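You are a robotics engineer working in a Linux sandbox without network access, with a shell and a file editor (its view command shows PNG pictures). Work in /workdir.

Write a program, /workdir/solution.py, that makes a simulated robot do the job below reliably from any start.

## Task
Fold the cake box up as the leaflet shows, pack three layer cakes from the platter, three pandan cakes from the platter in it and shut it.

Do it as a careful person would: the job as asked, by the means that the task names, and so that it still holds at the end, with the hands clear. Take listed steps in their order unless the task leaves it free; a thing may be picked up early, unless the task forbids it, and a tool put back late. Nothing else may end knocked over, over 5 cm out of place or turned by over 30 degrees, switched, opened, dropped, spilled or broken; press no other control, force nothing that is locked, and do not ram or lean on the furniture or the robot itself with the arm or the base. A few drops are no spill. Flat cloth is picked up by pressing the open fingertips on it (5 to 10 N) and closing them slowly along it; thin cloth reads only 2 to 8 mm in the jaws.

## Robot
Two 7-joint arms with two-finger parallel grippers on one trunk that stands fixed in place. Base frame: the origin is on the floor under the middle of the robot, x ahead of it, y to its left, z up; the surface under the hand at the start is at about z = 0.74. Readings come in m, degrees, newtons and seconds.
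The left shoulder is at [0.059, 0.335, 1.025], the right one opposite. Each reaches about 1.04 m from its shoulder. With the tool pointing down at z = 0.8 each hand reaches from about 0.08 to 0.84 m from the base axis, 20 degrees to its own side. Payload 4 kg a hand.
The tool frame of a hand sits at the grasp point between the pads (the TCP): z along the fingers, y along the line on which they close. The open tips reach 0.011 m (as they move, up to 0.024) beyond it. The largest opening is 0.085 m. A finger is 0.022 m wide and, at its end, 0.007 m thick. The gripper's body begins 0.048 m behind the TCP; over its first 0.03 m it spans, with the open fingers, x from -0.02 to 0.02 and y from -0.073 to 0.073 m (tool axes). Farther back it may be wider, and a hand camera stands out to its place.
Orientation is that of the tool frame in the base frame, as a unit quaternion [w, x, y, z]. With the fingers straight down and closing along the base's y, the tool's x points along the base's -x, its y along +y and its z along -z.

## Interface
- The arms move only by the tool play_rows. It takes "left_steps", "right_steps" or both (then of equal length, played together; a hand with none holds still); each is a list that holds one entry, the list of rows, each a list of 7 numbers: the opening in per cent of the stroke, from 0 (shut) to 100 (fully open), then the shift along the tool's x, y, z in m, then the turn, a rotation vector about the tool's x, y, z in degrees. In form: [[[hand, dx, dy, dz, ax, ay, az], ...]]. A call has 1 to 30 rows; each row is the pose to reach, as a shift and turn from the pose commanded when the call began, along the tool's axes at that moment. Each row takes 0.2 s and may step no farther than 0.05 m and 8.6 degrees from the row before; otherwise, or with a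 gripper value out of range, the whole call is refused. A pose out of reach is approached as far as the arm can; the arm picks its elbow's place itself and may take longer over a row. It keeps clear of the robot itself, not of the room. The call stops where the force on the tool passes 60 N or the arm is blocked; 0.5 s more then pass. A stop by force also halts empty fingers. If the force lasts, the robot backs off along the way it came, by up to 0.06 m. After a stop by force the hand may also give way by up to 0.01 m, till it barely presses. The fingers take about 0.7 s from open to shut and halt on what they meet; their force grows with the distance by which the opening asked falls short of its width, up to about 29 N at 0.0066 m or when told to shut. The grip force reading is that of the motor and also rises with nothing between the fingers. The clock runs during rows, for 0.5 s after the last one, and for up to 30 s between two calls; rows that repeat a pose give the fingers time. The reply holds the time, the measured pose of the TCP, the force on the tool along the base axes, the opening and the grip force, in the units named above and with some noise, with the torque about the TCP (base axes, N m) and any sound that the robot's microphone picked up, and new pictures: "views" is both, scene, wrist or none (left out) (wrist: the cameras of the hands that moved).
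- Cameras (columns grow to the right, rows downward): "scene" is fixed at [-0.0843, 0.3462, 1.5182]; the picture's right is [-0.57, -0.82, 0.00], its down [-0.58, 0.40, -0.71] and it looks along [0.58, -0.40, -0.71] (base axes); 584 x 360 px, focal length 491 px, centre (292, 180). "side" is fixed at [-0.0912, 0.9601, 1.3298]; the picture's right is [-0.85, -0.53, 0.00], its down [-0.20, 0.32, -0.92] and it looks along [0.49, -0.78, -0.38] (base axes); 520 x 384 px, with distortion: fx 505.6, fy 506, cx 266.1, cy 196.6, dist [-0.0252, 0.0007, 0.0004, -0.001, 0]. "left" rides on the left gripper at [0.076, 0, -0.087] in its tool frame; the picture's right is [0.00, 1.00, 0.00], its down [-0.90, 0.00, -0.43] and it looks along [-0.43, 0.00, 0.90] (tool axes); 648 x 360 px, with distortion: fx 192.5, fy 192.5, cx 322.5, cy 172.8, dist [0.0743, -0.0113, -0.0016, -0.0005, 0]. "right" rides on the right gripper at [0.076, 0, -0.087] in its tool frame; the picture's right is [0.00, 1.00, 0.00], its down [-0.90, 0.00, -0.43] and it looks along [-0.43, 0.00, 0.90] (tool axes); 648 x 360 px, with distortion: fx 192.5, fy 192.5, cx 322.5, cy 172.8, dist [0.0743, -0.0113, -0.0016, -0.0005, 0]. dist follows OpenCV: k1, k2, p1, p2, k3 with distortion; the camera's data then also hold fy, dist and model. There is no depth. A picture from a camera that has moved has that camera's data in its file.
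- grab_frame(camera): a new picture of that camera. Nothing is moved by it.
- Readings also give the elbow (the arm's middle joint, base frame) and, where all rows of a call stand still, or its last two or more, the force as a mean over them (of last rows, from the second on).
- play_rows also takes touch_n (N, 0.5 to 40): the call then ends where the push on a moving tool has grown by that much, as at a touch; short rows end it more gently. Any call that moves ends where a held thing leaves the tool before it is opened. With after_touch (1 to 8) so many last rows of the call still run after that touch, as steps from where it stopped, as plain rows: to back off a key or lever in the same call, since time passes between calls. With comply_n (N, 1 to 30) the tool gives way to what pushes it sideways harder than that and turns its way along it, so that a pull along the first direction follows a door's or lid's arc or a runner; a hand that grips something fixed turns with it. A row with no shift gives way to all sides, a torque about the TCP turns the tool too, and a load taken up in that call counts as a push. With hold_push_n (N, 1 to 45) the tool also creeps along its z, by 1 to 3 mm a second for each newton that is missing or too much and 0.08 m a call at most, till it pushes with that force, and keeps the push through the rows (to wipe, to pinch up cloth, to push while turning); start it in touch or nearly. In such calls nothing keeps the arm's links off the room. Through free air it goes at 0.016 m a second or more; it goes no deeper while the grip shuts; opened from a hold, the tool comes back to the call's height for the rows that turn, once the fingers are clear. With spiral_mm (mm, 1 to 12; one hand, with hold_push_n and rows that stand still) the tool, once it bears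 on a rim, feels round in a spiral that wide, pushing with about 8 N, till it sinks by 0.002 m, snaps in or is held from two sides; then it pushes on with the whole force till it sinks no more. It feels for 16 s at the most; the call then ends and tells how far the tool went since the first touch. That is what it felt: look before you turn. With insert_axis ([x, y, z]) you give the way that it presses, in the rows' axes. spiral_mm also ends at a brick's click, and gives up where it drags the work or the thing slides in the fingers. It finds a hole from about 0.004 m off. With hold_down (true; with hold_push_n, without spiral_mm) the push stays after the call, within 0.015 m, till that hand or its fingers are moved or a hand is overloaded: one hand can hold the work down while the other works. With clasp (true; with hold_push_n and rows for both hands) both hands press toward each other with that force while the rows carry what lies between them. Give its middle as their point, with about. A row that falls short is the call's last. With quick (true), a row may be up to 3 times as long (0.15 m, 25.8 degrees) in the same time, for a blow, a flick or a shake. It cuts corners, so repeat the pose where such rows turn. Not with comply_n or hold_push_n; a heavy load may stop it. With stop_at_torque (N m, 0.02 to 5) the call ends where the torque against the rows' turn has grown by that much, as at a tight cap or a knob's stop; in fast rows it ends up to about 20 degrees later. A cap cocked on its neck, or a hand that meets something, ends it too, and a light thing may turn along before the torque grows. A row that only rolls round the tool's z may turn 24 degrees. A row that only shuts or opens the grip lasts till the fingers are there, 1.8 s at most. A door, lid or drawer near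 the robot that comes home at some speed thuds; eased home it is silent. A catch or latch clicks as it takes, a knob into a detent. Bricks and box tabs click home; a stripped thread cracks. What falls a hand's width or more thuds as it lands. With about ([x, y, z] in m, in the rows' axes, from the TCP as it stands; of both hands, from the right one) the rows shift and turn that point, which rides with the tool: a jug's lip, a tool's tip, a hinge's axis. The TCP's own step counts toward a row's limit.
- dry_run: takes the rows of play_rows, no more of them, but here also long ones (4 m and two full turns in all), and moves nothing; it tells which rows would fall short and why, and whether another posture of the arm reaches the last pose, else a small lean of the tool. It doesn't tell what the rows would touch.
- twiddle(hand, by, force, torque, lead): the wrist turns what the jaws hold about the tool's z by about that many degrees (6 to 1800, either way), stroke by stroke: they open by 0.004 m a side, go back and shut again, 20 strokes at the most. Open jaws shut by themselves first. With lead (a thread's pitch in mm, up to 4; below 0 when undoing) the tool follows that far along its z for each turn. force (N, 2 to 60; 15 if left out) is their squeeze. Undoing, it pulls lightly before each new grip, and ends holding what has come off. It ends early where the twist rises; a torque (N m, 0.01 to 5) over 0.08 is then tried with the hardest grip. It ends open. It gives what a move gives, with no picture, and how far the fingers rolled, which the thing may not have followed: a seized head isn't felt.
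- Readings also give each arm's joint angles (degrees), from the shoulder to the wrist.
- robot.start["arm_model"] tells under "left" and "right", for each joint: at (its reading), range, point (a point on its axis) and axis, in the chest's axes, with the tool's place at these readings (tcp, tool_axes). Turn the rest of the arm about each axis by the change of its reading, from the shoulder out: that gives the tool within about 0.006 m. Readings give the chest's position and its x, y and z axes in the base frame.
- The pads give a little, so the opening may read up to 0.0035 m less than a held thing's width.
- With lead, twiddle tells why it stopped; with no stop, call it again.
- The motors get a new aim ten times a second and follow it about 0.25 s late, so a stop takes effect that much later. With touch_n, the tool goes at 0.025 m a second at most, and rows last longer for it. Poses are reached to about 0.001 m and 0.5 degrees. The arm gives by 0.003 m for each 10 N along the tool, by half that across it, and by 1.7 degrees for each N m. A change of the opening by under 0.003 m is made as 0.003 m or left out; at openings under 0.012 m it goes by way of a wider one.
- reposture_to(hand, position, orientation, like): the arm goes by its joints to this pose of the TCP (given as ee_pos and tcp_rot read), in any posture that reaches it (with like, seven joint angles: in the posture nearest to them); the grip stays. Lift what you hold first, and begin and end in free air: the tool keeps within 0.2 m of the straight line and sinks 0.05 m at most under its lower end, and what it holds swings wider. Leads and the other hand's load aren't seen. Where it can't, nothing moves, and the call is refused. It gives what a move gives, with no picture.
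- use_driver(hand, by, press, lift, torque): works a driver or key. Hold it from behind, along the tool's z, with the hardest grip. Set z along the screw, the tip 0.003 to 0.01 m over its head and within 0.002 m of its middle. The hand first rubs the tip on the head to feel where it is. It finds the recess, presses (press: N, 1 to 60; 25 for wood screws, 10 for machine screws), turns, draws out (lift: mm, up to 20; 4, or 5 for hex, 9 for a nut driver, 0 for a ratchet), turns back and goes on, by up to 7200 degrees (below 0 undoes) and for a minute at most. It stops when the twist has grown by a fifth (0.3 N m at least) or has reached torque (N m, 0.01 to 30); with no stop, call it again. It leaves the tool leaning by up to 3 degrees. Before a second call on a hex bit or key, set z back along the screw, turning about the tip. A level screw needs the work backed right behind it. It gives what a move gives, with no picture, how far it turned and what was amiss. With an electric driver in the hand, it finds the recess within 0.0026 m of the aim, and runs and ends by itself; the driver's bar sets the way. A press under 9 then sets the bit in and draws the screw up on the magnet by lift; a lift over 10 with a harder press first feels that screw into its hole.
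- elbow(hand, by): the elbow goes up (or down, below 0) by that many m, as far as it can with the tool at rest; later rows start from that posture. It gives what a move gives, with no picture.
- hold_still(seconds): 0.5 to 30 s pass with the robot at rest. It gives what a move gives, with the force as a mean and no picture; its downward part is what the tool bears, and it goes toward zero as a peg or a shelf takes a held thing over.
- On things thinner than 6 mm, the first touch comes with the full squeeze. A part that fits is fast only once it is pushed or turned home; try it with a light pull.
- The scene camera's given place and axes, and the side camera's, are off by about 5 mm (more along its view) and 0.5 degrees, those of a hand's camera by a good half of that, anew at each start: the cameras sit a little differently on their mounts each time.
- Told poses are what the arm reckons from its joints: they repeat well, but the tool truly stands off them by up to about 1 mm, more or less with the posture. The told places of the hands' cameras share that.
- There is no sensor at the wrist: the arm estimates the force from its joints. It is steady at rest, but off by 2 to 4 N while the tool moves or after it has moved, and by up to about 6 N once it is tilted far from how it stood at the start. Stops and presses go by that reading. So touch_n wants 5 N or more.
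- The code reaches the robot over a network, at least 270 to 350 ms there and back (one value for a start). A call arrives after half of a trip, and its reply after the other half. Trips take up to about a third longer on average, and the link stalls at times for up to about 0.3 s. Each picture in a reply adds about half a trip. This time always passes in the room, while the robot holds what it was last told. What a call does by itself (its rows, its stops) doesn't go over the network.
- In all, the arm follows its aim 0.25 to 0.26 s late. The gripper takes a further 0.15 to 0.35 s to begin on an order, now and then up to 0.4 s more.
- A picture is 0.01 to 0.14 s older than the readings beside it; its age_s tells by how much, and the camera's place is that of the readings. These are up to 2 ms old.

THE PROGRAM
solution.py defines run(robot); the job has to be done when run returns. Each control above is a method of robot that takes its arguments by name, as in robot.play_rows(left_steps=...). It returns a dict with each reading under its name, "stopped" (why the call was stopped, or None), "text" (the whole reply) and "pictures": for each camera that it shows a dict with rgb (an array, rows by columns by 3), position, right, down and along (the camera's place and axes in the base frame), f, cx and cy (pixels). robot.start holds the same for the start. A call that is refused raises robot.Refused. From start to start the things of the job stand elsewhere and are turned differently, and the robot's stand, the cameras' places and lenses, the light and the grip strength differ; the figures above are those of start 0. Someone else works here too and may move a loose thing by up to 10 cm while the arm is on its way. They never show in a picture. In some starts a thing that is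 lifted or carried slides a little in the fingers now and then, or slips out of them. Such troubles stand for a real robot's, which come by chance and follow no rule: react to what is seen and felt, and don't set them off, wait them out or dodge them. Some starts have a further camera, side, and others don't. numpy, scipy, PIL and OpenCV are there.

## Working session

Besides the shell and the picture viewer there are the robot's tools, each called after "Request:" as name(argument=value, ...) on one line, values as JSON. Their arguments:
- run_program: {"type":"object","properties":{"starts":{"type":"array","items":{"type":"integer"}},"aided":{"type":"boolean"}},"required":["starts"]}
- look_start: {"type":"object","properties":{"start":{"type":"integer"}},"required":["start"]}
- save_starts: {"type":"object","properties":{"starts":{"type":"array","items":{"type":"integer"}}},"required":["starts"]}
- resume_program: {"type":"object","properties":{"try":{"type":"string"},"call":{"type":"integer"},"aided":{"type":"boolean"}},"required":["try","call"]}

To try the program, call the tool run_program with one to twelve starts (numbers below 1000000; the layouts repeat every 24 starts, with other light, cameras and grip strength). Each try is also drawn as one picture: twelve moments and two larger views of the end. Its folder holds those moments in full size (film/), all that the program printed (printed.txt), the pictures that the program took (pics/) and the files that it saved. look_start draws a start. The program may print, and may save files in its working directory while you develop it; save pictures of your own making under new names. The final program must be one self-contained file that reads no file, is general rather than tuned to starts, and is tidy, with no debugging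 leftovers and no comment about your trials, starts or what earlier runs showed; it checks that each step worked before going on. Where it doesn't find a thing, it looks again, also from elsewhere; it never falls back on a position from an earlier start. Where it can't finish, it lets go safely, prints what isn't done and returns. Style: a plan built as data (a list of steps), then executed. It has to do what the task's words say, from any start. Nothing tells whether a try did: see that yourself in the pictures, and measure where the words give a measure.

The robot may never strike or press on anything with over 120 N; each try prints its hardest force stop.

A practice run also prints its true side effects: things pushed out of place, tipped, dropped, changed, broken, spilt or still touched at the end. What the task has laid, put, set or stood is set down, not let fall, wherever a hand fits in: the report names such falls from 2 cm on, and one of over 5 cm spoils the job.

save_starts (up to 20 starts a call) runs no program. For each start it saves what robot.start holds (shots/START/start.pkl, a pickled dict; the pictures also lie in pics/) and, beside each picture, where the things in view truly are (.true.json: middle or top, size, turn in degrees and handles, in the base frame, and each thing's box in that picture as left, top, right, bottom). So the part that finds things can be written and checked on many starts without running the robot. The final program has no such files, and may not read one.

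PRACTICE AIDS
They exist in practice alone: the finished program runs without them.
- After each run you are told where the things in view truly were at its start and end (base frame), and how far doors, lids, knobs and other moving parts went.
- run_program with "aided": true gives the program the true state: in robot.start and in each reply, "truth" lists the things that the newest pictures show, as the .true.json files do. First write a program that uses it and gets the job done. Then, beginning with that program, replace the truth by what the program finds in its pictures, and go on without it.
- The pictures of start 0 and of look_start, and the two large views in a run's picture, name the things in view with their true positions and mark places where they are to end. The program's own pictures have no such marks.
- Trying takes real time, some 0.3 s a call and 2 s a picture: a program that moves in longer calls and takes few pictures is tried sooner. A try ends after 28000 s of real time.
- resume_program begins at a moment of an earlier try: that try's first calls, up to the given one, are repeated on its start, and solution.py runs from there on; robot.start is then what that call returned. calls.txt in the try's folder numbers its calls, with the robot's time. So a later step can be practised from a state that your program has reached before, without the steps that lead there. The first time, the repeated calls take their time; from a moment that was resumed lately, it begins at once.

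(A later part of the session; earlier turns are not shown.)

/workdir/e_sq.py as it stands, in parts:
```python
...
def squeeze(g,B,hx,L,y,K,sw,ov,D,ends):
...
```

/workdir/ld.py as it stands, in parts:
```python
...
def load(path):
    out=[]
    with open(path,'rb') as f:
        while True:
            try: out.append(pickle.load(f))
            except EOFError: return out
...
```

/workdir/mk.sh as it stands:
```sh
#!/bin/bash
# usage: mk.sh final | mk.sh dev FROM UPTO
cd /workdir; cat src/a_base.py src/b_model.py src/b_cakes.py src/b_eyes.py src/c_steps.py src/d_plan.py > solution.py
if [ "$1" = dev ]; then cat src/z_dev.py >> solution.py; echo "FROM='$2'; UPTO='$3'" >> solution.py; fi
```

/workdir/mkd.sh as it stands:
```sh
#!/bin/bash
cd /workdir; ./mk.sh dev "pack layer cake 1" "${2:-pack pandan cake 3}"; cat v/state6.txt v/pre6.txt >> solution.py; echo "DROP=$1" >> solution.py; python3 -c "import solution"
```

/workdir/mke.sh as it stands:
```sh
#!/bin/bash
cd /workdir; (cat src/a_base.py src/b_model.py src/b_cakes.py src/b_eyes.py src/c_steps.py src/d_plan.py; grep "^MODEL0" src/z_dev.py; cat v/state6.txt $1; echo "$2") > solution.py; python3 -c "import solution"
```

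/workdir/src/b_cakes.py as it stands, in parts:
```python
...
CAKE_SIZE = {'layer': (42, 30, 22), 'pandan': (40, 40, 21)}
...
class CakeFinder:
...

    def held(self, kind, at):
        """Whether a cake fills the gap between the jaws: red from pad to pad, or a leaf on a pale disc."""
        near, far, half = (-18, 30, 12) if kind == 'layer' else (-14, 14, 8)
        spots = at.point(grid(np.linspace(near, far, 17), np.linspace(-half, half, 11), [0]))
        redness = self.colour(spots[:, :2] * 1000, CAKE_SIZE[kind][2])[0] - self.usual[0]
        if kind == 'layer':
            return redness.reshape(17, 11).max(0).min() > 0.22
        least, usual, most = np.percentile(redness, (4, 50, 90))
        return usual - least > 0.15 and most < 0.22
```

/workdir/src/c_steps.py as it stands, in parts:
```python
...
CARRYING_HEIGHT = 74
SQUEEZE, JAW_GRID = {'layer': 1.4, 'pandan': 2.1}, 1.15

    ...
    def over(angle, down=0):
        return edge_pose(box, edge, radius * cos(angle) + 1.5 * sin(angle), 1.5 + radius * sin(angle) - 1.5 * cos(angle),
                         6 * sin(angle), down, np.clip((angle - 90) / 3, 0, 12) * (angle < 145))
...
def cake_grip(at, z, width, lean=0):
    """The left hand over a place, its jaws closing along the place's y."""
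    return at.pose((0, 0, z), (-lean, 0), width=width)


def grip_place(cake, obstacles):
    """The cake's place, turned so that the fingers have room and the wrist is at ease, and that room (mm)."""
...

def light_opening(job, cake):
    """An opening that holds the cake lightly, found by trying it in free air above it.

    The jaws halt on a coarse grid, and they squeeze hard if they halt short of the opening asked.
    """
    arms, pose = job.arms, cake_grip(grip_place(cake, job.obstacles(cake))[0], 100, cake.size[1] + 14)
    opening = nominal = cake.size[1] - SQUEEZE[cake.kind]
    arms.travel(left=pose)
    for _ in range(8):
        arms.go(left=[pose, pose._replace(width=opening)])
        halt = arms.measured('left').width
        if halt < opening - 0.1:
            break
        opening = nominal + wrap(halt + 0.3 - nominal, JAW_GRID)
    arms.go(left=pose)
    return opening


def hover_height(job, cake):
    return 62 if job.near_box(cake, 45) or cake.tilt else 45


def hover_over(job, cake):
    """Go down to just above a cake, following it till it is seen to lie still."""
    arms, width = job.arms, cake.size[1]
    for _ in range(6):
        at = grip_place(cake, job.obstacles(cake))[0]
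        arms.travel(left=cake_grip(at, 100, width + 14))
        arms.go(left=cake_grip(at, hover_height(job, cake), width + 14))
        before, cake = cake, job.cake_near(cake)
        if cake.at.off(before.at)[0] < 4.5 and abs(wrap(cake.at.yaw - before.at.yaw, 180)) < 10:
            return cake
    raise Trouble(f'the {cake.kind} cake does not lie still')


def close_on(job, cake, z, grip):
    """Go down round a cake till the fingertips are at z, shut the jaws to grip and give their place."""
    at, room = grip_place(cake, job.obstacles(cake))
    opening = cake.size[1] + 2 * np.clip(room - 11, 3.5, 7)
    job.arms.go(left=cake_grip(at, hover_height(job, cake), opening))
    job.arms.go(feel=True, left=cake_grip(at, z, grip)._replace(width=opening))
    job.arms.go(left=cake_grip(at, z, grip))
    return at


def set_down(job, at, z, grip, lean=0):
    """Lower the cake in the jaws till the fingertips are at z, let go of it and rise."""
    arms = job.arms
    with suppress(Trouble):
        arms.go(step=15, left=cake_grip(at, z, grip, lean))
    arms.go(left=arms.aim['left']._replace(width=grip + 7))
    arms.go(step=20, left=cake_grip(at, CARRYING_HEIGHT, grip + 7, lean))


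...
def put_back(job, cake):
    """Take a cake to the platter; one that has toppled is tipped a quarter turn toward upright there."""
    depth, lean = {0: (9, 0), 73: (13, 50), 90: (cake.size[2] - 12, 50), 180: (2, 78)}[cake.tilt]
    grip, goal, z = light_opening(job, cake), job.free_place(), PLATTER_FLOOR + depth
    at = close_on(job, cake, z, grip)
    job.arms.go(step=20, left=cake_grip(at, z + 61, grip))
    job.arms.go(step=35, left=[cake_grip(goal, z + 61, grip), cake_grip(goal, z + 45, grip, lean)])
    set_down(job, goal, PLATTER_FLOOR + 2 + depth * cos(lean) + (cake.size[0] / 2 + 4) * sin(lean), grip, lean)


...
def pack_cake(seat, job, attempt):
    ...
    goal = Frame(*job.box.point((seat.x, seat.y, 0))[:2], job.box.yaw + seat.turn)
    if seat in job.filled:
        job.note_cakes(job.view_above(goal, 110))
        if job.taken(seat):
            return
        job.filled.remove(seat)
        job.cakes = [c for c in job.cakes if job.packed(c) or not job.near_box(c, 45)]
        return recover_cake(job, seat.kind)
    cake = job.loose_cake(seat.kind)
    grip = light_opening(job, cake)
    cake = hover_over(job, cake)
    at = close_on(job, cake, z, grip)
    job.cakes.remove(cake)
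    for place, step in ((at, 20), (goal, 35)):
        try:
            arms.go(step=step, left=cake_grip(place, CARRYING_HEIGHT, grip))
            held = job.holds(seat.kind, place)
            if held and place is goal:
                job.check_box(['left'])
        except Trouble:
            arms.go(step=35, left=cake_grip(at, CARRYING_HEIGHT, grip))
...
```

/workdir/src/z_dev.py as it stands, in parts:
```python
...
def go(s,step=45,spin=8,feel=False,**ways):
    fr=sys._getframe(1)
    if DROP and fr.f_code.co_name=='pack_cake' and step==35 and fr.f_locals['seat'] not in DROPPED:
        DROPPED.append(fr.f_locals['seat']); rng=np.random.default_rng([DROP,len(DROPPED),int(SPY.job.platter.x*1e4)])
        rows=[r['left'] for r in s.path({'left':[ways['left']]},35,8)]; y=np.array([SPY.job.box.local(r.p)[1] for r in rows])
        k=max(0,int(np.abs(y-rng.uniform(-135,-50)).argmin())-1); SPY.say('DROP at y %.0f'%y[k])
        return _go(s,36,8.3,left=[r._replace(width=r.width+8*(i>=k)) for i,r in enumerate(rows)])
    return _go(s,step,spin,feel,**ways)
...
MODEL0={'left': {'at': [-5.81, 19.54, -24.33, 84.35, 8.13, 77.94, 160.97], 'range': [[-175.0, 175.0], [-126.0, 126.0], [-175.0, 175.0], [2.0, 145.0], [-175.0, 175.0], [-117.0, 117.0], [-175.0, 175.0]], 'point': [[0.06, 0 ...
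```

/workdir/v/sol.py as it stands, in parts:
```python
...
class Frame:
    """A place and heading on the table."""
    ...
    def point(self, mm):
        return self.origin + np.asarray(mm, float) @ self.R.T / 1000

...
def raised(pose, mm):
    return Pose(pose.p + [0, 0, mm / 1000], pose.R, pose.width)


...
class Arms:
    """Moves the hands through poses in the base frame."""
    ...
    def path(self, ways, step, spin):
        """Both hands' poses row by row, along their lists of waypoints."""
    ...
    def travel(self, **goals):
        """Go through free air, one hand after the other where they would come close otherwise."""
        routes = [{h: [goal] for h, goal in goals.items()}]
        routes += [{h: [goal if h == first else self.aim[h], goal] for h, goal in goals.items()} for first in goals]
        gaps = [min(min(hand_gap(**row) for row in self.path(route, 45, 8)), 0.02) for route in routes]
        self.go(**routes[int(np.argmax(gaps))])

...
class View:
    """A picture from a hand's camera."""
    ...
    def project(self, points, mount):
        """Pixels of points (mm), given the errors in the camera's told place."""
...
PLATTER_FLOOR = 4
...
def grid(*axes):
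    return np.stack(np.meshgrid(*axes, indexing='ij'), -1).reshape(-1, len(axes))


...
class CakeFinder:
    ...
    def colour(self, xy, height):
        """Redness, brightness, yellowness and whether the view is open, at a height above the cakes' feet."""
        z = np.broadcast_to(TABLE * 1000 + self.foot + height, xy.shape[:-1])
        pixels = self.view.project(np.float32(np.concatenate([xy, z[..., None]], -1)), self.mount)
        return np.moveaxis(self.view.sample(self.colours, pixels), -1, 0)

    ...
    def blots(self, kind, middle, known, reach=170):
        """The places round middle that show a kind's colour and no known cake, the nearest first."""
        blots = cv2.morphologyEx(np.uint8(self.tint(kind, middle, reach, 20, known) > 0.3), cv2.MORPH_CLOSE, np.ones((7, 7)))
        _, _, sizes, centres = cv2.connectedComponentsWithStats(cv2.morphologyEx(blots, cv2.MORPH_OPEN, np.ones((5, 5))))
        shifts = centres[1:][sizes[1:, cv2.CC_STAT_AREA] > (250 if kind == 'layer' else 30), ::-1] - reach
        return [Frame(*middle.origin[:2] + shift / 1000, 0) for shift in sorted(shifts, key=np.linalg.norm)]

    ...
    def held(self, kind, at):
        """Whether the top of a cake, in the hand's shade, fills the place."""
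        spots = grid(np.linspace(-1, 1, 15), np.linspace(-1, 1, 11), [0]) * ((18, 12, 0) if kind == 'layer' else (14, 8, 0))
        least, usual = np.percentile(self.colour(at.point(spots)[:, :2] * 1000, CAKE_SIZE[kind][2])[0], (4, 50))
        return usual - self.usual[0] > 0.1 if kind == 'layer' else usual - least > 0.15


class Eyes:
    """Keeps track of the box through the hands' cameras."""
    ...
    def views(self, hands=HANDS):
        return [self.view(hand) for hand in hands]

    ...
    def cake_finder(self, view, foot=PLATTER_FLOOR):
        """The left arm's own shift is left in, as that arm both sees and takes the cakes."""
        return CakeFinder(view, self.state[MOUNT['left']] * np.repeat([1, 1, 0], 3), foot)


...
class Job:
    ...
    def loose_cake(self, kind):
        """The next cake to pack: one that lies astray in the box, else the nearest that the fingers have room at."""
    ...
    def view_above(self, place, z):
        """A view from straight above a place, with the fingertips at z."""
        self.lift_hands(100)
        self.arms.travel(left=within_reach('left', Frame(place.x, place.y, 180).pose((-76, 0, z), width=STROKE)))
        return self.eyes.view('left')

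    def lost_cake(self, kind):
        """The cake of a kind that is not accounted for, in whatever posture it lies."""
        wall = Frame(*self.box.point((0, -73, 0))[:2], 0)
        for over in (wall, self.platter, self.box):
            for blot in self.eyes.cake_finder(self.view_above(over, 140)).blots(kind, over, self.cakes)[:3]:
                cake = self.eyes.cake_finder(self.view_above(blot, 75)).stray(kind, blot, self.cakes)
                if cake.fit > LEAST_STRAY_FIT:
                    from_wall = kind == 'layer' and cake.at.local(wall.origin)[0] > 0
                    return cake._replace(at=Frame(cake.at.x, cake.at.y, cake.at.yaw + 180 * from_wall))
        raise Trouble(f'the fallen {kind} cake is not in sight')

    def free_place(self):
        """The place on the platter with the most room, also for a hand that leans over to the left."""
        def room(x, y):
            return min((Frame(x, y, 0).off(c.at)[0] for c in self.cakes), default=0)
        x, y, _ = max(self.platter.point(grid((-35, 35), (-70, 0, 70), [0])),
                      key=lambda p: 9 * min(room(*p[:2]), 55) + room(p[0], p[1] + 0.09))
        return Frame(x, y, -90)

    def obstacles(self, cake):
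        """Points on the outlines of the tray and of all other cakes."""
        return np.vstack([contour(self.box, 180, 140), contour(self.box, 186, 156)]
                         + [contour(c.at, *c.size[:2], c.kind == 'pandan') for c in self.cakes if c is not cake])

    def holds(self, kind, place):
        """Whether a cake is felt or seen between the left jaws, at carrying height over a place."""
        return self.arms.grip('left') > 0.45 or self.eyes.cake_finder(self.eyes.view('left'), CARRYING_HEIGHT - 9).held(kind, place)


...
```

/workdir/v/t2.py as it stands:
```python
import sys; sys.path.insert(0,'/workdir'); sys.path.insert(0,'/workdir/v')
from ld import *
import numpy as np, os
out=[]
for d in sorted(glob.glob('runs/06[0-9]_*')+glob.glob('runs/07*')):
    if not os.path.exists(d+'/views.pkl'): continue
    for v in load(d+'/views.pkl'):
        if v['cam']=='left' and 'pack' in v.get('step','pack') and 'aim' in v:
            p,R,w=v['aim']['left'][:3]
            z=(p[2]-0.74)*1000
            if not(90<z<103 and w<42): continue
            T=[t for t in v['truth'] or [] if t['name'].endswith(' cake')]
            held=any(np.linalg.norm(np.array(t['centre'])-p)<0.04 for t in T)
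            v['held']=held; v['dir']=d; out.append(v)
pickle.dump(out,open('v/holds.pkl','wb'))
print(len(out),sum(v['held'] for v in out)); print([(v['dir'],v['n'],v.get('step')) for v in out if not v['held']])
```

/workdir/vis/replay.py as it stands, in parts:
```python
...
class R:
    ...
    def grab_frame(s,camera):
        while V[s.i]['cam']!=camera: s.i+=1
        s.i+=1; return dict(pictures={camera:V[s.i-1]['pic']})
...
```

```bash
cd /workdir && cat > e_sq2.py <<'E'

import json
def run(robot):
    robot.start.setdefault('arm_model',MODEL0)
    arms=Arms(robot); rng=np.random.default_rng(1); out=[]
    arms.aim['left']=arms.aim['left']._replace(width=28.25)
    arms.go(step=20,left=raised(arms.aim['left'],-61)); arms.go(left=arms.aim['left']._replace(width=40)); arms.go(left=raised(arms.aim['left'],90))
    T=robot.grab_frame(camera='scene')['truth']
    P=[t['centre'] for t in T if t['name']=='pandan cake']
    def rd(): r=arms.reply; return [round(r['left_width']*1000,1),r['left_gripper_force'],'S'*bool(r['stopped'])]
    for c,style in zip(P,STYLES):
        at=Frame(c[0],c[1],-45)
        arms.travel(left=cake_grip(at,100,54)); arms.go(left=cake_grip(at,13,38)._replace(width=54)); low=cake_grip(at,13,38)
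        if style=='crush':
            arms.go(left=[low._replace(width=0)]*5); out.append([style,rd()])
        else:
          for k in range(N):
            w=52+rng.uniform(0,3); a=ASK
            arms.go(left=low._replace(width=w)); rec=[style,rd()[0]]; t=arms.reply['clock']
            if style=='one': arms.go(left=low._replace(width=a))
            if style=='rows': arms.go(left=[raised(low,0.5)._replace(width=a)]+[low._replace(width=a+0.6)]*4)
            rec+=[round(arms.reply['clock']-t,1),*rd()]
            arms.go(left=[raised(arms.aim['left'],0.5),arms.aim['left']]); rec+=rd()
            out.append(rec)
        arms.go(left=low._replace(width=54)); arms.go(left=cake_grip(at,100,54))
    json.dump(out,open('g.json','w'))
E
./mke.sh e_sq2.py "STYLES=['one','rows','crush'];N=30;ASK=37.9"
```

```text
(no output)
```

Request:
resume_program(try="065_start6", call=360, aided=true)

```text
start 6: the program ran to its end; ended at 1134 s after 216 calls; force stops 0; side effects: pandan cake broken; picture: runs/072_start6/film.png
truly, at the start (base frame, m): cake box middle [0.389, -0.072, 0.741], turned 174.0 degrees; layer cake middle [0.428, 0.22, 0.755], turned 53.0 degrees; cake box inside top [0.389, -0.073, 0.743], turned 174.0 degrees; layer cake middle [0.487, 0.182, 0.755], turned 62.0 degrees; layer cake middle [0.369, 0.257, 0.755], turned 60.0 degrees; pandan cake middle [0.406, 0.316, 0.755], turned 158.0 degrees; pandan cake middle [0.524, 0.242, 0.755], turned 58.0 degrees; pandan cake middle [0.465, 0.279, 0.755], turned 108.0 degrees; cake box front wall middle [0.399, 0.029, 0.741], turned to -0.0 degrees (shut 90.0, open 0.0); cake box wall top middle [0.402, 0.057, 0.741], turned to -0.0 degrees (shut 90.0, open 0.0); cake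 box right side middle [0.273, -0.06, 0.741], turned to -0.0 degrees (shut 90.0, open 0.0); cake box inner wall middle [0.405, 0.084, 0.741], turned to -0.0 degrees (shut 90.0, open 0.0); cake box right front ear middle [0.284, 0.042, 0.741], turned to -0.0 degrees (shut 90.0, open 0.0); cake box left side middle [0.504, -0.084, 0.741], turned to 0.0 degrees (shut 90.0, open 0.0); cake box left front ear middle [0.515, 0.018, 0.741], turned to -0.0 degrees (shut 90.0, open 0.0); cake box back wall middle [0.379, -0.172, 0.741], turned to -0.0 degrees (shut 90.0, open 0.0)
truly, at the end (base frame, m): cake box middle [0.435, 0.007, 0.741], turned 179.0 degrees; layer cake middle [0.488, 0.182, 0.755], turned 63.0 degrees; cake box inside top [0.435, 0.005, 0.743], turned 179.0 degrees; layer cake middle [0.428, 0.22, 0.755], turned 53.0 degrees; layer cake middle [0.369, 0.257, 0.755], turned 60.0 degrees; pandan cake middle [0.407, 0.316, 0.755], turned 160.0 degrees; pandan cake middle [0.525, 0.241, 0.755], turned 58.0 degrees; pandan cake middle [0.465, 0.279, 0.755], turned 107.0 degrees; platter middle [0.446, 0.249, 0.746], turned 58.0 degrees; cake box lid flap middle [0.433, -0.222, 0.872], turned to 67.9 degrees (shut 90.0, open 0.0); cake box left lid wing middle [0.52, -0.161, 0.828], turned to 92.8 degrees (shut 90.0, open 0.0); cake box lid middle [0.434, -0.168, 0.811], turned to 0.1 degrees (shut 90.0, open 0.0); cake box right lid wing middle [0.348, -0.159, 0.828], turned to 92.2 degrees (shut 90.0, open 0.0); cake box wall top middle [0.436, 0.081, 0.791], turned to 87.5 degrees (shut 90.0, open 0.0); cake box front wall middle [0.436, 0.084, 0.766], turned to 89.4 degrees (shut 90.0, open 0.0); cake box left front ear middle [0.499, 0.08, 0.766],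 turned to 89.6 degrees (shut 90.0, open 0.0)
truly, parts that move: cake box front wall turns from 90 (shut) to 0 (open) degrees: -0 at the start, -0 to 89.4 on the way, 89.4 at the end; cake box wall top turns from 90 (shut) to 0 (open) degrees: -0 at the start, -0 to 87.5 on the way, 87.5 at the end; cake box right side turns from 90 (shut) to 0 (open) degrees: -0 at the start, -0 to -0 on the way, -0 at the end; cake box inner wall turns from 90 (shut) to 0 (open) degrees: -0 at the start, -0 to 91.6 on the way, 91.6 at the end; cake box right front ear turns from 90 (shut) to 0 (open) degrees: -0 at the start, -0 to -0 on the way, -0 at the end; cake box left side turns from 90 (shut) to 0 (open) degrees: 0 at the start, 0 to 89.8 on the way, 89.8 at the end; cake box left front ear turns from 90 (shut) to 0 (open) degrees: -0 at the start, -0 to 89.6 on the way, 89.6 at the end; cake box back wall turns from 90 (shut) to 0 (open) degrees: -0 at the start, -0 to -0 on the way, -0 at the end
```

```bash
cd /workdir && python3 - <<'E'
import json
for r in json.load(open('runs/072_start6/g.json')): print(*r)
E
```

```text
one 54.3 3.3 38.4 0.4  38.4 0.0 
one 55.2 3.3 38.4 0.9  38.4 0.7 
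one 52.5 3.5 38.7 0.3  38.7 0.0 
one 54.3 1.8 38.4 1.0  38.1 0.4 
one 52.8 1.5 38.7 0.5  38.4 0.8 
one 53.1 1.4 36.3 14.7  38.7 0.1 
one 54.9 1.7 38.4 0.9  38.4 0.7 
one 53.1 3.4 38.7 0.5  38.7 0.7 
one 53.7 1.5 38.4 1.1  38.4 0.6 
one 51.9 3.3 38.4 0.6  38.4 0.5 
one 54.3 3.3 38.7 0.8  38.7 1.1 
one 53.7 1.5 38.4 1.5  38.4 1.0 
one 53.1 1.5 35.1 12.7  38.7 0.1 
one 54.9 1.4 38.4 1.2  38.4 0.6 
one 53.1 3.5 38.4 0.1  38.4 0.4 
one 53.1 3.2 38.4 0.7  38.4 1.0 
one 52.5 4.2 38.4 1.3  38.4 0.7 
one 53.1 1.4 36.3 15.2  38.4 1.1 
one 52.5 3.3 38.4 0.8  38.4 0.0 
one 53.1 3.2 38.4 0.4  38.4 0.7 
one 54.3 3.4 38.7 0.0  38.7 0.1 
one 52.8 1.4 38.4 0.4  38.4 0.9 
one 54.0 3.2 38.7 0.4  38.7 0.7 
one 55.5 1.5 35.1 12.5  38.7 0.4 
one 54.9 1.5 38.4 0.8  38.4 1.1 
one 54.0 3.3 38.7 0.6  38.7 0.8 
one 53.7 1.5 38.4 0.4  38.1 0.5 
one 52.8 1.5 38.4 0.9  38.4 0.3 
one 51.9 1.3 38.7 0.7  38.4 0.5 
one 55.5 3.3 38.7 0.2  38.7 0.3 
rows 54.9 2.2 38.1 1.3  38.1 0.2 
rows 52.8 2.3 38.4 0.5  38.4 0.7 
rows 54.3 2.3 38.7 0.5  38.7 0.4 
rows 54.9 2.3 38.1 1.1  38.1 0.6 
rows 54.0 2.2 38.4 1.2  38.4 0.5 
rows 55.2 2.3 38.7 0.5  38.7 0.6 
rows 52.8 2.3 38.1 0.3  38.1 0.3 
rows 54.0 2.3 38.4 1.4  38.4 1.0 
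rows 53.7 2.3 38.7 0.6  38.7 0.4 
rows 52.8 2.3 38.1 0.8  38.4 1.2 
rows 54.0 2.3 38.4 0.9  38.4 0.5 
rows 54.3 3.0 38.7 0.5  38.7 0.7 
rows 53.7 2.3 38.1 0.4  38.1 0.2 
rows 53.1 2.5 38.4 0.4  38.4 1.0 
rows 54.3 2.3 38.7 0.2  38.7 0.5 
rows 53.7 2.3 38.1 0.3  38.1 1.1 
rows 54.0 2.3 38.4 0.8  38.4 0.6 
rows 54.3 2.7 38.4 0.1  38.7 0.3 
rows 52.8 2.2 38.1 0.7  38.1 0.4 
rows 55.2 2.3 38.4 0.6  38.4 0.8 
rows 54.3 2.5 38.4 0.3  38.7 0.4 
rows 54.9 2.3 38.1 1.0  38.1 0.2 
rows 53.1 2.3 38.4 0.7  38.4 0.9 
rows 54.3 2.1 38.7 0.6  38.7 0.4 
rows 52.8 2.3 38.1 0.7  38.1 0.6 
rows 51.9 2.2 38.4 0.9  38.4 1.2 
rows 54.3 2.2 38.7 0.8  38.7 0.7 
rows 54.9 2.2 38.4 0.7  38.4 0.2 
rows 55.2 2.2 38.4 0.4  38.4 0.6 
rows 53.7 2.4 38.7 0.8  38.7 0.9 
crush [26.1, 17.3, '']
```

```bash
cd /workdir && cat > e_sq2.py <<'E'

import json
def run(robot):
    robot.start.setdefault('arm_model',MODEL0)
    arms=Arms(robot); rng=np.random.default_rng(2); out=[]
    arms.aim['left']=arms.aim['left']._replace(width=28.25)
    arms.go(step=20,left=raised(arms.aim['left'],-61)); arms.go(left=arms.aim['left']._replace(width=40)); arms.go(left=raised(arms.aim['left'],90))
    T=robot.grab_frame(camera='scene')['truth']
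    P=[t for k in ('pandan','layer') for t in T if t['name']==k+' cake']
    def rd(): r=arms.reply; return [round(r['left_width']*1000,1),r['left_gripper_force'],'S'*bool(r['stopped'])]
    for t,(a,relief,N) in zip(P,STYLES):
        c=t['centre']; layer='layer' in t['name']; W=44 if layer else 54
        at=Frame(c[0],c[1],t['yaw']-180 if layer else -45)
        arms.travel(left=cake_grip(at,100,W)); low=cake_grip(at,13,a); arms.go(left=low._replace(width=W))
        for k in range(N):
            arms.go(left=low._replace(width=W+rng.uniform(-2,1))); rec=[(a,relief),rd()[0]]
            arms.go(left=[raised(low,0.5)._replace(width=a)]+[low._replace(width=a+relief)]*4); rec+=rd()
            arms.go(left=[raised(arms.aim['left'],0.5),arms.aim['left']]); rec+=rd()
            out.append(rec)
        arms.go(left=low._replace(width=W)); arms.go(left=cake_grip(at,100,W))
    json.dump(out,open('g.json','w'))
E
./mke.sh e_sq2.py "STYLES=[(37.3,0.6,40),(37.3,0,30),(37.3,1.2,40),(28.0,0.6,30),(28.0,1.2,30)]"
cat > v/g.py <<'E'
import json,sys,glob,collections
G=collections.defaultdict(list)
for r in json.load(open(glob.glob(f'/workdir/runs/{sys.argv[1]}_*')[0]+'/g.json')): G[str(r[0])].append(r)
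for k,v in G.items():
    print(k,len(v),'hard',sum(max(r[3],r[6])>5 for r in v),'stops',sum(bool(r[4] or r[7]) for r in v))
    for i in (2,5): print('   ',sorted(collections.Counter(r[i] for r in v).items()),'g mean %.1f max %.1f'%(sum(r[i+1] for r in v)/len(v),max(r[i+1] for r in v)))
E
```

```text
(no output)
```

Request:
resume_program(try="065_start6", call=360, aided=true)

```text
start 6: the program ran to its end; ended at 1730 s after 552 calls; force stops 0; side effects: none; picture: runs/073_start6/film.png
truly, at the start (base frame, m): cake box middle [0.389, -0.072, 0.741], turned 174.0 degrees; layer cake middle [0.428, 0.22, 0.755], turned 53.0 degrees; cake box inside top [0.389, -0.073, 0.743], turned 174.0 degrees; layer cake middle [0.487, 0.182, 0.755], turned 62.0 degrees; layer cake middle [0.369, 0.257, 0.755], turned 60.0 degrees; pandan cake middle [0.406, 0.316, 0.755], turned 158.0 degrees; pandan cake middle [0.524, 0.242, 0.755], turned 58.0 degrees; pandan cake middle [0.465, 0.279, 0.755], turned 108.0 degrees; cake box front wall middle [0.399, 0.029, 0.741], turned to -0.0 degrees (shut 90.0, open 0.0); cake box wall top middle [0.402, 0.057, 0.741], turned to -0.0 degrees (shut 90.0, open 0.0); cake box right side middle [0.273, -0.06, 0.741], turned to -0.0 degrees (shut 90.0, open 0.0); cake box inner wall middle [0.405, 0.084, 0.741], turned to -0.0 degrees (shut 90.0, open 0.0); cake box right front ear middle [0.284, 0.042, 0.741], turned to -0.0 degrees (shut 90.0, open 0.0); cake box left side middle [0.504, -0.084, 0.741], turned to 0.0 degrees (shut 90.0, open 0.0); cake box left front ear middle [0.515, 0.018, 0.741], turned to -0.0 degrees (shut 90.0, open 0.0); cake box back wall middle [0.379, -0.172, 0.741],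 turned to -0.0 degrees (shut 90.0, open 0.0)
truly, at the end (base frame, m): cake box middle [0.435, 0.007, 0.741], turned 179.0 degrees; layer cake middle [0.489, 0.181, 0.755], turned 63.0 degrees; cake box inside top [0.435, 0.005, 0.743], turned 179.0 degrees; layer cake middle [0.428, 0.22, 0.755], turned 53.0 degrees; layer cake middle [0.369, 0.257, 0.755], turned 60.0 degrees; pandan cake middle [0.407, 0.315, 0.755], turned 161.0 degrees; pandan cake middle [0.526, 0.24, 0.755], turned 58.0 degrees; pandan cake middle [0.466, 0.277, 0.755], turned 109.0 degrees; platter middle [0.446, 0.249, 0.746], turned 58.0 degrees; cake box lid flap middle [0.433, -0.222, 0.872], turned to 67.9 degrees (shut 90.0, open 0.0); cake box wall top middle [0.436, 0.081, 0.791], turned to 87.5 degrees (shut 90.0, open 0.0); cake box front wall middle [0.436, 0.084, 0.766], turned to 89.4 degrees (shut 90.0, open 0.0); cake box inner wall middle [0.436, 0.077, 0.767], turned to 91.6 degrees (shut 90.0, open 0.0); cake box left lid wing middle [0.52, -0.161, 0.828], turned to 92.8 degrees (shut 90.0, open 0.0); cake box left front ear middle [0.499, 0.08, 0.766], turned to 89.6 degrees (shut 90.0, open 0.0); cake box lid middle [0.434, -0.168, 0.811], turned to 0.1 degrees (shut 90.0, open 0.0)
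truly, parts that move: cake box front wall turns from 90 (shut) to 0 (open) degrees: -0 at the start, -0 to 89.4 on the way, 89.4 at the end; cake box wall top turns from 90 (shut) to 0 (open) degrees: -0 at the start, -0 to 87.5 on the way, 87.5 at the end; cake box right side turns from 90 (shut) to 0 (open) degrees: -0 at the start, -0 to -0 on the way, -0 at the end; cake box inner wall turns from 90 (shut) to 0 (open) degrees: -0 at the start, -0 to 91.6 on the way, 91.6 at the end; cake box right front ear turns from 90 (shut) to 0 (open) degrees: -0 at the start, -0 to -0 on the way, -0 at the end; cake box left side turns from 90 (shut) to 0 (open) degrees: 0 at the start, 0 to 89.8 on the way, 89.8 at the end; cake box left front ear turns from 90 (shut) to 0 (open) degrees: -0 at the start, -0 to 89.6 on the way, 89.6 at the end; cake box back wall turns from 90 (shut) to 0 (open) degrees: -0 at the start, -0 to -0 on the way, -0 at the end
```

```bash
cd /workdir && python3 v/g.py 073
```

```text
[37.3, 0.6] 40 hard 0 stops 0
    [(36.9, 20), (37.2, 1), (37.5, 7), (38.1, 9), (38.4, 2), (39.3, 1)] g mean 1.2 max 2.3
    [(36.9, 20), (37.2, 1), (37.5, 7), (38.1, 8), (38.4, 1), (38.7, 2), (39.3, 1)] g mean 1.1 max 2.0
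[37.3, 0] 30 hard 0 stops 0
    [(36.9, 1), (37.5, 13), (38.1, 8), (38.4, 8)] g mean 0.9 max 2.3
    [(36.9, 1), (37.5, 9), (38.1, 12), (38.4, 8)] g mean 0.8 max 1.7
[37.3, 1.2] 40 hard 0 stops 0
    [(37.5, 11), (38.1, 10), (38.4, 4), (38.7, 1), (39.6, 13), (39.9, 1)] g mean 0.5 max 1.3
    [(37.5, 11), (38.1, 9), (38.4, 5), (39.3, 1), (39.6, 13), (39.9, 1)] g mean 0.5 max 1.4
[28.0, 0.6] 30 hard 0 stops 0
    [(27.6, 6), (27.9, 4), (28.5, 13), (28.8, 3), (29.1, 3), (29.7, 1)] g mean 1.5 max 2.3
    [(27.6, 6), (27.9, 4), (28.5, 13), (28.8, 3), (29.1, 3), (29.7, 1)] g mean 1.5 max 2.3
[28.0, 1.2] 30 hard 0 stops 0
    [(27.6, 1), (27.9, 6), (28.5, 13), (28.8, 5), (29.1, 2), (29.7, 1), (30.0, 1), (30.3, 1)] g mean 1.2 max 2.0
    [(27.6, 1), (27.9, 6), (28.5, 13), (28.8, 5), (29.1, 2), (30.0, 2), (30.3, 1)] g mean 1.2 max 2.4
```

```bash
cd /workdir && export OMP_NUM_THREADS=1 OPENBLAS_NUM_THREADS=1 && python3 - <<'E'
def sub(f,a,b):
    s=open(f).read(); assert s.count(a)==1,(f,a,s.count(a)); open(f,'w').write(s.replace(a,b))
f='src/c_steps.py'; s=open(f).read()
i=s.index('def light_opening('); j=s.index('def hover_height(')
open(f,'w').write(s[:i]+s[j:])
sub(f,"SQUEEZE, JAW_GRID = {'layer': 1.4, 'pandan': 2.1}, 1.15","SQUEEZE = {'layer': 1.8, 'pandan': 2.5}")
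s=open(f).read(); i=s.index('def close_on('); j=s.index('def set_down(')
open(f,'w').write(s[:i]+'''def close_on(job, cake, z):
    """Go down round a cake till the fingertips are at z, grip it lightly, and give the jaws' place and opening.

    The jaws shut while the hand still sinks, as at rest they would follow up with a hard squeeze.
    """
    at, room = grip_place(cake, job.obstacles(cake))
    opening, grip = cake.size[1] + 2 * np.clip(room - 11, 3.5, 7), cake.size[1] - SQUEEZE[cake.kind]
    job.arms.go(left=cake_grip(at, hover_height(job, cake), opening))
    job.arms.go(feel=True, left=cake_grip(at, z + 2.5, grip)._replace(width=opening))
    job.arms.go(step=0.5, left=cake_grip(at, z, grip))
    return at, grip


'''+s[j:])
sub(f,'''    grip, goal, z = light_opening(job, cake), job.free_place(), PLATTER_FLOOR + depth
    at = close_on(job, cake, z, grip)
''','''    goal, z = job.free_place(), PLATTER_FLOOR + depth
    go_over(job, cake)
    at, grip = close_on(job, cake, z)
''')
sub(f,'''def hover_over(job, cake):
    """Go down to just above a cake, following it till it is seen to lie still."""
    arms, width = job.arms, cake.size[1]
    for _ in range(6):
        at = grip_place(cake, job.obstacles(cake))[0]
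        arms.travel(left=cake_grip(at, 100, width + 14))
        arms.go(left=cake_grip(at, hover_height(job, cake), width + 14))
''','''def go_over(job, cake):
    at = grip_place(cake, job.obstacles(cake))[0]
    job.arms.travel(left=cake_grip(at, 100, cake.size[1] + 14))
    job.arms.go(left=cake_grip(at, hover_height(job, cake), cake.size[1] + 14))


def hover_over(job, cake):
    """Go down to just above a cake, following it till it is seen to lie still."""
    for _ in range(6):
        go_over(job, cake)
''')
sub(f,'''    cake = job.loose_cake(seat.kind)
    grip = light_opening(job, cake)
    cake = hover_over(job, cake)
    at = close_on(job, cake, z, grip)
''','''    cake = hover_over(job, job.loose_cake(seat.kind))
    at, grip = close_on(job, cake, z)
''')
f='src/d_plan.py'
sub(f,'''            for blot in self.eyes.cake_finder(self.view_above(over, 140)).blots(kind, over, self.cakes)[:3]:
''','''            wide = self.view_above(Frame(over.x - 0.06, over.y, 0), 200)
            for blot in self.eyes.cake_finder(wide).blots(kind, over, self.cakes)[:3]:
''')
E
./mk.sh final && cp solution.py v/sol.py && cat > v/t1.py <<'E'
import sys; sys.path.insert(0,'/workdir'); sys.path.insert(0,'/workdir/v')
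from ld import *
from sol import *
V=views(71); ims=[]
for v in V:
    if v['who']=='holds' and 'pandan' in v['step']:
        view=View('left',v['pic']); e=Eyes(None); e.state=v['state']
        p,R=v['aim']['left'][:2]
        at=Frame(p[0],p[1],np.degrees(np.arctan2(R[1,0],R[0,0]))); f=e.cake_finder(view,65)
        spots = grid(np.linspace(-14, 14, 17), np.linspace(-8, 8, 11), [0])
        c=f.colour(at.point(spots)[:, :2] * 1000, 21)
        print(v['n'],np.round(np.percentile(c[0]-f.usual[0],(4,25,50,90)),2),np.round(np.percentile(c[2]-f.usual[2],(4,50,96)),2),f.held('pandan',at))
        px=view.project(np.float32(at.point(spots+(0,0,86))*1000),f.mount)
        im=cv2.resize(v['pic']['rgb'][...,::-1].copy(),None,fx=2,fy=2)
        for q in px: cv2.circle(im,(int(q[0]*2),int(q[1]*2)),0,(255,255,0),-1)
        ims.append(im[280:580,528:768])
cv2.imwrite('v/o.png',np.hstack(ims))
E
python3 v/t1.py
```

```text
204 [0.04 0.07 0.26 0.6 ] [-0.28 -0.09  0.07] False
250 [-0.02  0.06  0.09  0.3 ] [-0.17  0.    0.07] False
297 [-0.29  0.02  0.05  0.06] [0.01 0.03 0.43] True
299 [-0.41 -0.01  0.14  0.18] [0.09 0.17 0.65] True
```

View /workdir/v/o.png

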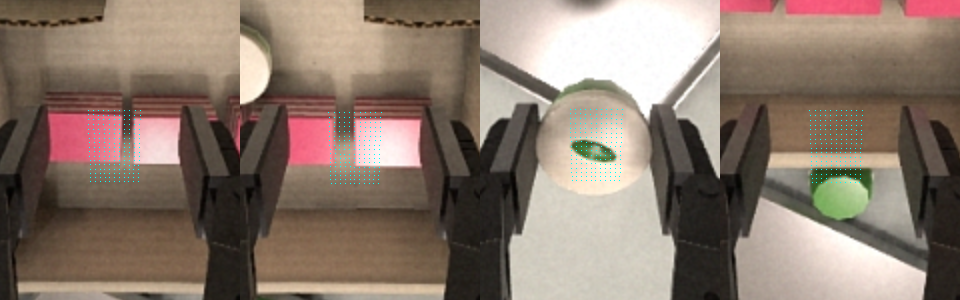

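```bash
cd /workdir && export OMP_NUM_THREADS=1 OPENBLAS_NUM_THREADS=1 && python3 - <<'E'
s=open('src/b_cakes.py').read()
i=s.index('    def held(self, kind, at):')
s=s[:i]+'''    def held(self, kind, at):
        """Whether a cake fills the gap between the jaws: red from pad to pad, or a leaf amid a pale disc."""
        near, far, half = (-18, 30, 12) if kind == 'layer' else (-14, 14, 8)
        spots = grid(np.linspace(near, far, 17), np.linspace(-half, half, 11), [0])
        redness = self.colour(at.point(spots)[:, :2] * 1000, CAKE_SIZE[kind][2])[0] - self.usual[0]
        if kind == 'layer':
            return redness.reshape(17, 11).max(0).min() > 0.22
        leaf = spots[redness < min(np.median(redness), 0) - 0.15]
        return len(leaf) > 4 and abs(leaf[:, 0].mean()) < 8 and np.percentile(redness, 90) < 0.22
'''
open('src/b_cakes.py','w').write(s)
E
./mk.sh final && cp solution.py v/sol.py && python3 v/t2.py >/dev/null && cat > v/t1.py <<'E'
import sys; sys.path.insert(0,'/workdir'); sys.path.insert(0,'/workdir/v')
from ld import *
from sol import *
V=pickle.load(open('v/holds.pkl','rb')); P=[]; bad=0
for v in V:
    v['pic']['rgb']=cv2.imdecode(v['pic']['rgb'],1)
    view=View('left',v['pic']); e=Eyes(None); e.state=v['state']; v['pic']=None
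    p,R,w=v['aim']['left'][:3]; kind=('layer' if 'layer' in v['step'] else 'pandan') if 'step' in v else ('layer' if w<34 else 'pandan')
    at=Frame(p[0],p[1],np.degrees(np.arctan2(R[1,0],R[0,0]))); f=e.cake_finder(view,65)
    if f.held(kind,at)!=v['held']: print('WRONG',v['dir'],v['n'],kind,v['held'])
    if kind=='pandan' and v['held']:
        spots = grid(np.linspace(-14, 14, 17), np.linspace(-8, 8, 11), [0]); r=f.colour(at.point(spots)[:, :2] * 1000, 21)[0]-f.usual[0]
        leaf=spots[r<min(np.median(r),0)-0.15]; P.append((len(leaf),leaf[:,0].mean(),np.percentile(r,90)))
print(len(V),sum(not v['held'] for v in V)); print(np.round(np.percentile(P,(0,1,50,99,100),axis=0),2))
E
python3 v/t1.py; ./mkd.sh 2
```

```text
434 10
[[ 1.70e+01 -2.24e+00 -1.00e-02]
 [ 1.80e+01 -2.09e+00 -1.00e-02]
 [ 2.50e+01 -7.00e-02  2.00e-02]
 [ 3.10e+01  2.03e+00  8.00e-02]
 [ 3.20e+01  2.66e+00  8.00e-02]]
```

```bash
cd /workdir && cp -r src src_074 && ./mk.sh dev "" "" && echo "DROP=3" >> solution.py && python3 -c "import solution"
```

```text
(no output)
```

Request:
run_program(starts=[0,2,3,4,7,9,10,13,16,19,21,22], aided=true)

```text
start 0: the program ran to its end; ended at 928 s after 478 calls; force stops 0; side effects: layer cake was let fall 5 cm into its place; picture: runs/074_start0/film.png
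truly, at the start (base frame, m): cake box middle [0.507, -0.184, 0.741], turned -159.0 degrees; layer cake middle [0.502, 0.212, 0.755], turned -82.0 degrees; cake box inside top [0.507, -0.185, 0.743], turned -159.0 degrees; layer cake middle [0.363, 0.197, 0.755], turned -80.0 degrees; layer cake middle [0.433, 0.204, 0.755], turned -89.0 degrees; pandan cake middle [0.37, 0.127, 0.755], turned -84.0 degrees; pandan cake middle [0.51, 0.142, 0.755], turned 16.0 degrees; pandan cake middle [0.44, 0.135, 0.755], turned -34.0 degrees; platter middle [0.436, 0.171, 0.746], turned -84.0 degrees; cake box front wall middle [0.47, -0.089, 0.741], turned to -0.0 degrees (shut 90.0, open 0.0); cake box right front ear middle [0.362, -0.13, 0.741], turned to -0.0 degrees (shut 90.0, open 0.0); cake box wall top middle [0.46, -0.064, 0.741], turned to -0.0 degrees (shut 90.0, open 0.0); cake box right side middle [0.399, -0.226, 0.741], turned to 0.0 degrees (shut 90.0, open 0.0); cake box inner wall middle [0.45, -0.038, 0.741], turned to 0.0 degrees (shut 90.0, open 0.0); cake box left front ear middle [0.578, -0.046, 0.741], turned to -0.0 degrees (shut 90.0, open 0.0); cake box back wall middle [0.544, -0.278, 0.741], turned to -0.0 degrees (shut 90.0, open 0.0)
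truly, at the end (base frame, m): cake box middle [0.435, -0.004, 0.741], turned 179.0 degrees; layer cake middle [0.484, 0.049, 0.758], turned -173.0 degrees; cake box inside top [0.435, -0.006, 0.743], turned 179.0 degrees; layer cake middle [0.487, -0.006, 0.754], turned 179.0 degrees; layer cake middle [0.506, 0.212, 0.755], turned -81.0 degrees; pandan cake middle [0.371, 0.127, 0.755], turned -84.0 degrees; pandan cake middle [0.51, 0.142, 0.755], turned 16.0 degrees; pandan cake middle [0.44, 0.135, 0.755], turned -34.0 degrees; cake box lid flap middle [0.431, -0.234, 0.871], turned to 68.5 degrees (shut 90.0, open 0.0); cake box left lid wing middle [0.518, -0.173, 0.827], turned to 92.3 degrees (shut 90.0, open 0.0); cake box lid middle [0.432, -0.18, 0.81], turned to -0.0 degrees (shut 90.0, open 0.0); cake box right lid wing middle [0.345, -0.17, 0.827], turned to 91.7 degrees (shut 90.0, open 0.0); cake box wall top middle [0.436, 0.07, 0.791], turned to 87.3 degrees (shut 90.0, open 0.0); cake box front wall middle [0.436, 0.073, 0.766], turned to 89.4 degrees (shut 90.0, open 0.0); cake box inner wall middle [0.436, 0.066, 0.767], turned to 91.9 degrees (shut 90.0, open 0.0); cake box right front ear middle [0.374, 0.071, 0.766], turned to 89.6 degrees (shut 90.0, open 0.0)
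truly, parts that move: cake box front wall turns from 90 (shut) to 0 (open) degrees: -0 at the start, -0 to 90.6 on the way, 89.4 at the end; cake box right front ear turns from 90 (shut) to 0 (open) degrees: -0 at the start, -76.2 to 168.6 on the way, 89.6 at the end; cake box wall top turns from 90 (shut) to 0 (open) degrees: -0 at the start, -0 to 95.1 on the way, 87.3 at the end; cake box right side turns from 90 (shut) to 0 (open) degrees: 0 at the start, 0 to 160.5 on the way, 89.8 at the end; cake box inner wall turns from 90 (shut) to 0 (open) degrees: 0 at the start, 0 to 154.4 on the way, 91.9 at the end; cake box left front ear turns from 90 (shut) to 0 (open) degrees: -0 at the start, -76.4 to 168.8 on the way, 89.6 at the end; cake box back wall turns from 90 (shut) to 0 (open) degrees: -0 at the start, -0.1 to 34.8 on the way, 34.8 at the end; cake box right back ear turns from 90 (shut) to 0 (open) degrees: 0 at the start, -76.2 to 169 on the way, 90.7 at the end
a layer cake has slipped out of the jaws
pack layer cake 1: the fallen layer cake is not in sight
a layer cake has slipped out of the jaws
a layer cake has slipped out of the jaws
a layer cake has slipped out of the jaws
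a layer cake has slipped out of the jaws
a layer cake has slipped out of the jaws
Not done: pack layer cake 2; pack layer cake 3; pack pandan cake 1; pack pandan cake 2; pack pandan cake 3; swing the lid over and tuck its flap in; press the lid home

start 2: the program ran to its end; ended at 1043 s after 553 calls; force stops 0; side effects: none; picture: runs/074_start2/film.png
truly, at the start (base frame, m): cake box middle [0.491, -0.181, 0.741], turned 171.0 degrees; layer cake middle [0.461, 0.109, 0.755], turned 89.0 degrees; cake box inside top [0.491, -0.182, 0.743], turned 171.0 degrees; layer cake middle [0.53, 0.115, 0.755], turned 98.0 degrees; layer cake middle [0.391, 0.104, 0.755], turned 96.0 degrees; pandan cake middle [0.525, 0.184, 0.755], turned 94.0 degrees; pandan cake middle [0.455, 0.179, 0.755], turned 144.0 degrees; pandan cake middle [0.385, 0.174, 0.755], turned -166.0 degrees; platter middle [0.458, 0.143, 0.746], turned 94.0 degrees; green napkin middle [0.638, 0.341, 0.755], its own corners [[0.609, 0.32, 0.741], [0.583, 0.35, 0.77], [0.576, 0.401, 0.743], [0.734, 0.267, 0.741]], 29% lying open; cake box front wall middle [0.508, -0.081, 0.741], turned to -0.0 degrees (shut 90.0, open 0.0); cake box right front ear middle [0.393, -0.061, 0.741], turned to -0.0 degrees (shut 90.0, open 0.0); cake box right side middle [0.377, -0.162, 0.741], turned to 0.0 degrees (shut 90.0, open 0.0); cake box wall top middle [0.512, -0.053, 0.741], turned to -0.0 degrees (shut 90.0, open 0.0); cake box inner wall middle [0.516, -0.026, 0.741], turned to -0.0 degrees (shut 90.0, open 0.0); cake box back wall middle [0.475, -0.281, 0.741], turned to -0.0 degrees (shut 90.0, open 0.0)
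truly, at the end (base frame, m): cake box middle [0.435, -0.026, 0.741], turned -180.0 degrees; layer cake middle [0.486, -0.027, 0.754], turned 0.0 degrees; cake box inside top [0.435, -0.028, 0.743], turned -180.0 degrees; layer cake middle [0.433, -0.028, 0.754], turned -180.0 degrees; layer cake middle [0.533, 0.116, 0.755], turned 106.0 degrees; pandan cake middle [0.525, 0.184, 0.755], turned 94.0 degrees; pandan cake middle [0.455, 0.179, 0.755], turned 144.0 degrees; pandan cake middle [0.385, 0.174, 0.755], turned -166.0 degrees; cake box lid flap middle [0.436, -0.259, 0.868], turned to 67.1 degrees (shut 90.0, open 0.0); cake box left lid wing middle [0.522, -0.195, 0.826], turned to 92.3 degrees (shut 90.0, open 0.0); cake box lid middle [0.436, -0.203, 0.809], turned to -0.1 degrees (shut 90.0, open 0.0); cake box right lid wing middle [0.349, -0.195, 0.826], turned to 91.6 degrees (shut 90.0, open 0.0); cake box wall top middle [0.435, 0.047, 0.791], turned to 87.4 degrees (shut 90.0, open 0.0); cake box front wall middle [0.435, 0.051, 0.766], turned to 89.4 degrees (shut 90.0, open 0.0); cake box inner wall middle [0.435, 0.044, 0.767], turned to 91.7 degrees (shut 90.0, open 0.0); cake box right front ear middle [0.373, 0.047, 0.766], turned to 89.6 degrees (shut 90.0, open 0.0)
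truly, parts that move: cake box front wall turns from 90 (shut) to 0 (open) degrees: -0 at the start, -0 to 90.6 on the way, 89.4 at the end; cake box right front ear turns from 90 (shut) to 0 (open) degrees: -0 at the start, -76 to 168.1 on the way, 89.6 at the end; cake box right side turns from 90 (shut) to 0 (open) degrees: 0 at the start, 0 to 160.5 on the way, 89.8 at the end; cake box wall top turns from 90 (shut) to 0 (open) degrees: -0 at the start, -0 to 95 on the way, 87.4 at the end; cake box inner wall turns from 90 (shut) to 0 (open) degrees: -0 at the start, -0 to 154.4 on the way, 91.7 at the end; cake box back wall turns from 90 (shut) to 0 (open) degrees: -0 at the start, -0.1 to 33.9 on the way, 33.9 at the end; cake box right back ear turns from 90 (shut) to 0 (open) degrees: 0 at the start, -76 to 168 on the way, 90.8 at the end; cake box left side turns from 90 (shut) to 0 (open) degrees: 0 at the start, 0 to 159 on the way, 89.8 at the end
a layer cake has slipped out of the jaws
a layer cake has slipped out of the jaws
a layer cake has slipped out of the jaws
a layer cake has slipped out of the jaws
a layer cake has slipped out of the jaws
a layer cake has slipped out of the jaws
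a layer cake has slipped out of the jaws
a layer cake has slipped out of the jaws
Not done: pack layer cake 3; pack pandan cake 1; pack pandan cake 2; pack pandan cake 3; swing the lid over and tuck its flap in; press the lid home

start 3: the program ran to its end; ended at 1342 s after 710 calls; force stops 0; side effects: pandan cake was dropped, not set down; pandan cake was let fall 6 cm into its place; picture: runs/074_start3/film.png
truly, at the start (base frame, m): cake box middle [0.48, -0.103, 0.741], turned -162.0 degrees; layer cake middle [0.37, 0.205, 0.755], turned -21.0 degrees; cake box inside top [0.48, -0.104, 0.743], turned -162.0 degrees; layer cake middle [0.399, 0.269, 0.755], turned -30.0 degrees; layer cake middle [0.429, 0.332, 0.755], turned -23.0 degrees; pandan cake middle [0.492, 0.303, 0.755], turned 75.0 degrees; pandan cake middle [0.463, 0.239, 0.755], turned 25.0 degrees; pandan cake middle [0.433, 0.176, 0.755], turned -25.0 degrees; green napkin middle [0.638, 0.441, 0.755], its own corners [[0.609, 0.42, 0.741], [0.583, 0.45, 0.77], [0.576, 0.501, 0.743], [0.734, 0.367, 0.741]], 29% lying open; cake box right front ear middle [0.337, -0.042, 0.741], turned to -0.0 degrees (shut 90.0, open 0.0); cake box front wall middle [0.448, -0.007, 0.741], turned to -0.0 degrees (shut 90.0, open 0.0); cake box wall top middle [0.439, 0.02, 0.741], turned to -0.0 degrees (shut 90.0, open 0.0); cake box inner wall middle [0.43, 0.046, 0.741], turned to -0.0 degrees (shut 90.0, open 0.0); cake box right side middle [0.369, -0.139, 0.741], turned to 0.0 degrees (shut 90.0, open 0.0); platter middle [0.43, 0.255, 0.746], turned -25.0 degrees; cake box left front ear middle [0.558, 0.031, 0.741], turned to -0.0 degrees (shut 90.0, open 0.0)
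truly, at the end (base frame, m): cake box middle [0.435, 0.002, 0.741], turned -179.0 degrees; layer cake middle [0.487, 0.002, 0.754], turned -180.0 degrees; cake box inside top [0.435, 0.0, 0.743], turned -179.0 degrees; layer cake middle [0.384, 0.001, 0.754], turned 0.0 degrees; layer cake middle [0.436, 0.001, 0.754], turned -180.0 degrees; pandan cake middle [0.466, -0.04, 0.754], turned -35.0 degrees; pandan cake middle [0.432, 0.1, 0.751], turned 30.0 degrees; pandan cake middle [0.405, -0.04, 0.754], turned 71.0 degrees; cake box lid flap middle [0.437, -0.231, 0.868], turned to 66.8 degrees (shut 90.0, open 0.0); cake box left lid wing middle [0.523, -0.167, 0.826], turned to 92.5 degrees (shut 90.0, open 0.0); cake box lid middle [0.437, -0.175, 0.809], turned to -0.1 degrees (shut 90.0, open 0.0); cake box right lid wing middle [0.35, -0.168, 0.826], turned to 92.0 degrees (shut 90.0, open 0.0); cake box wall top middle [0.434, 0.075, 0.791], turned to 86.7 degrees (shut 90.0, open 0.0); cake box front wall middle [0.434, 0.079, 0.766], turned to 89.4 degrees (shut 90.0, open 0.0); cake box inner wall middle [0.434, 0.071, 0.767], turned to 92.4 degrees (shut 90.0, open 0.0); cake box right front ear middle [0.372, 0.074, 0.766], turned to 89.6 degrees (shut 90.0, open 0.0)
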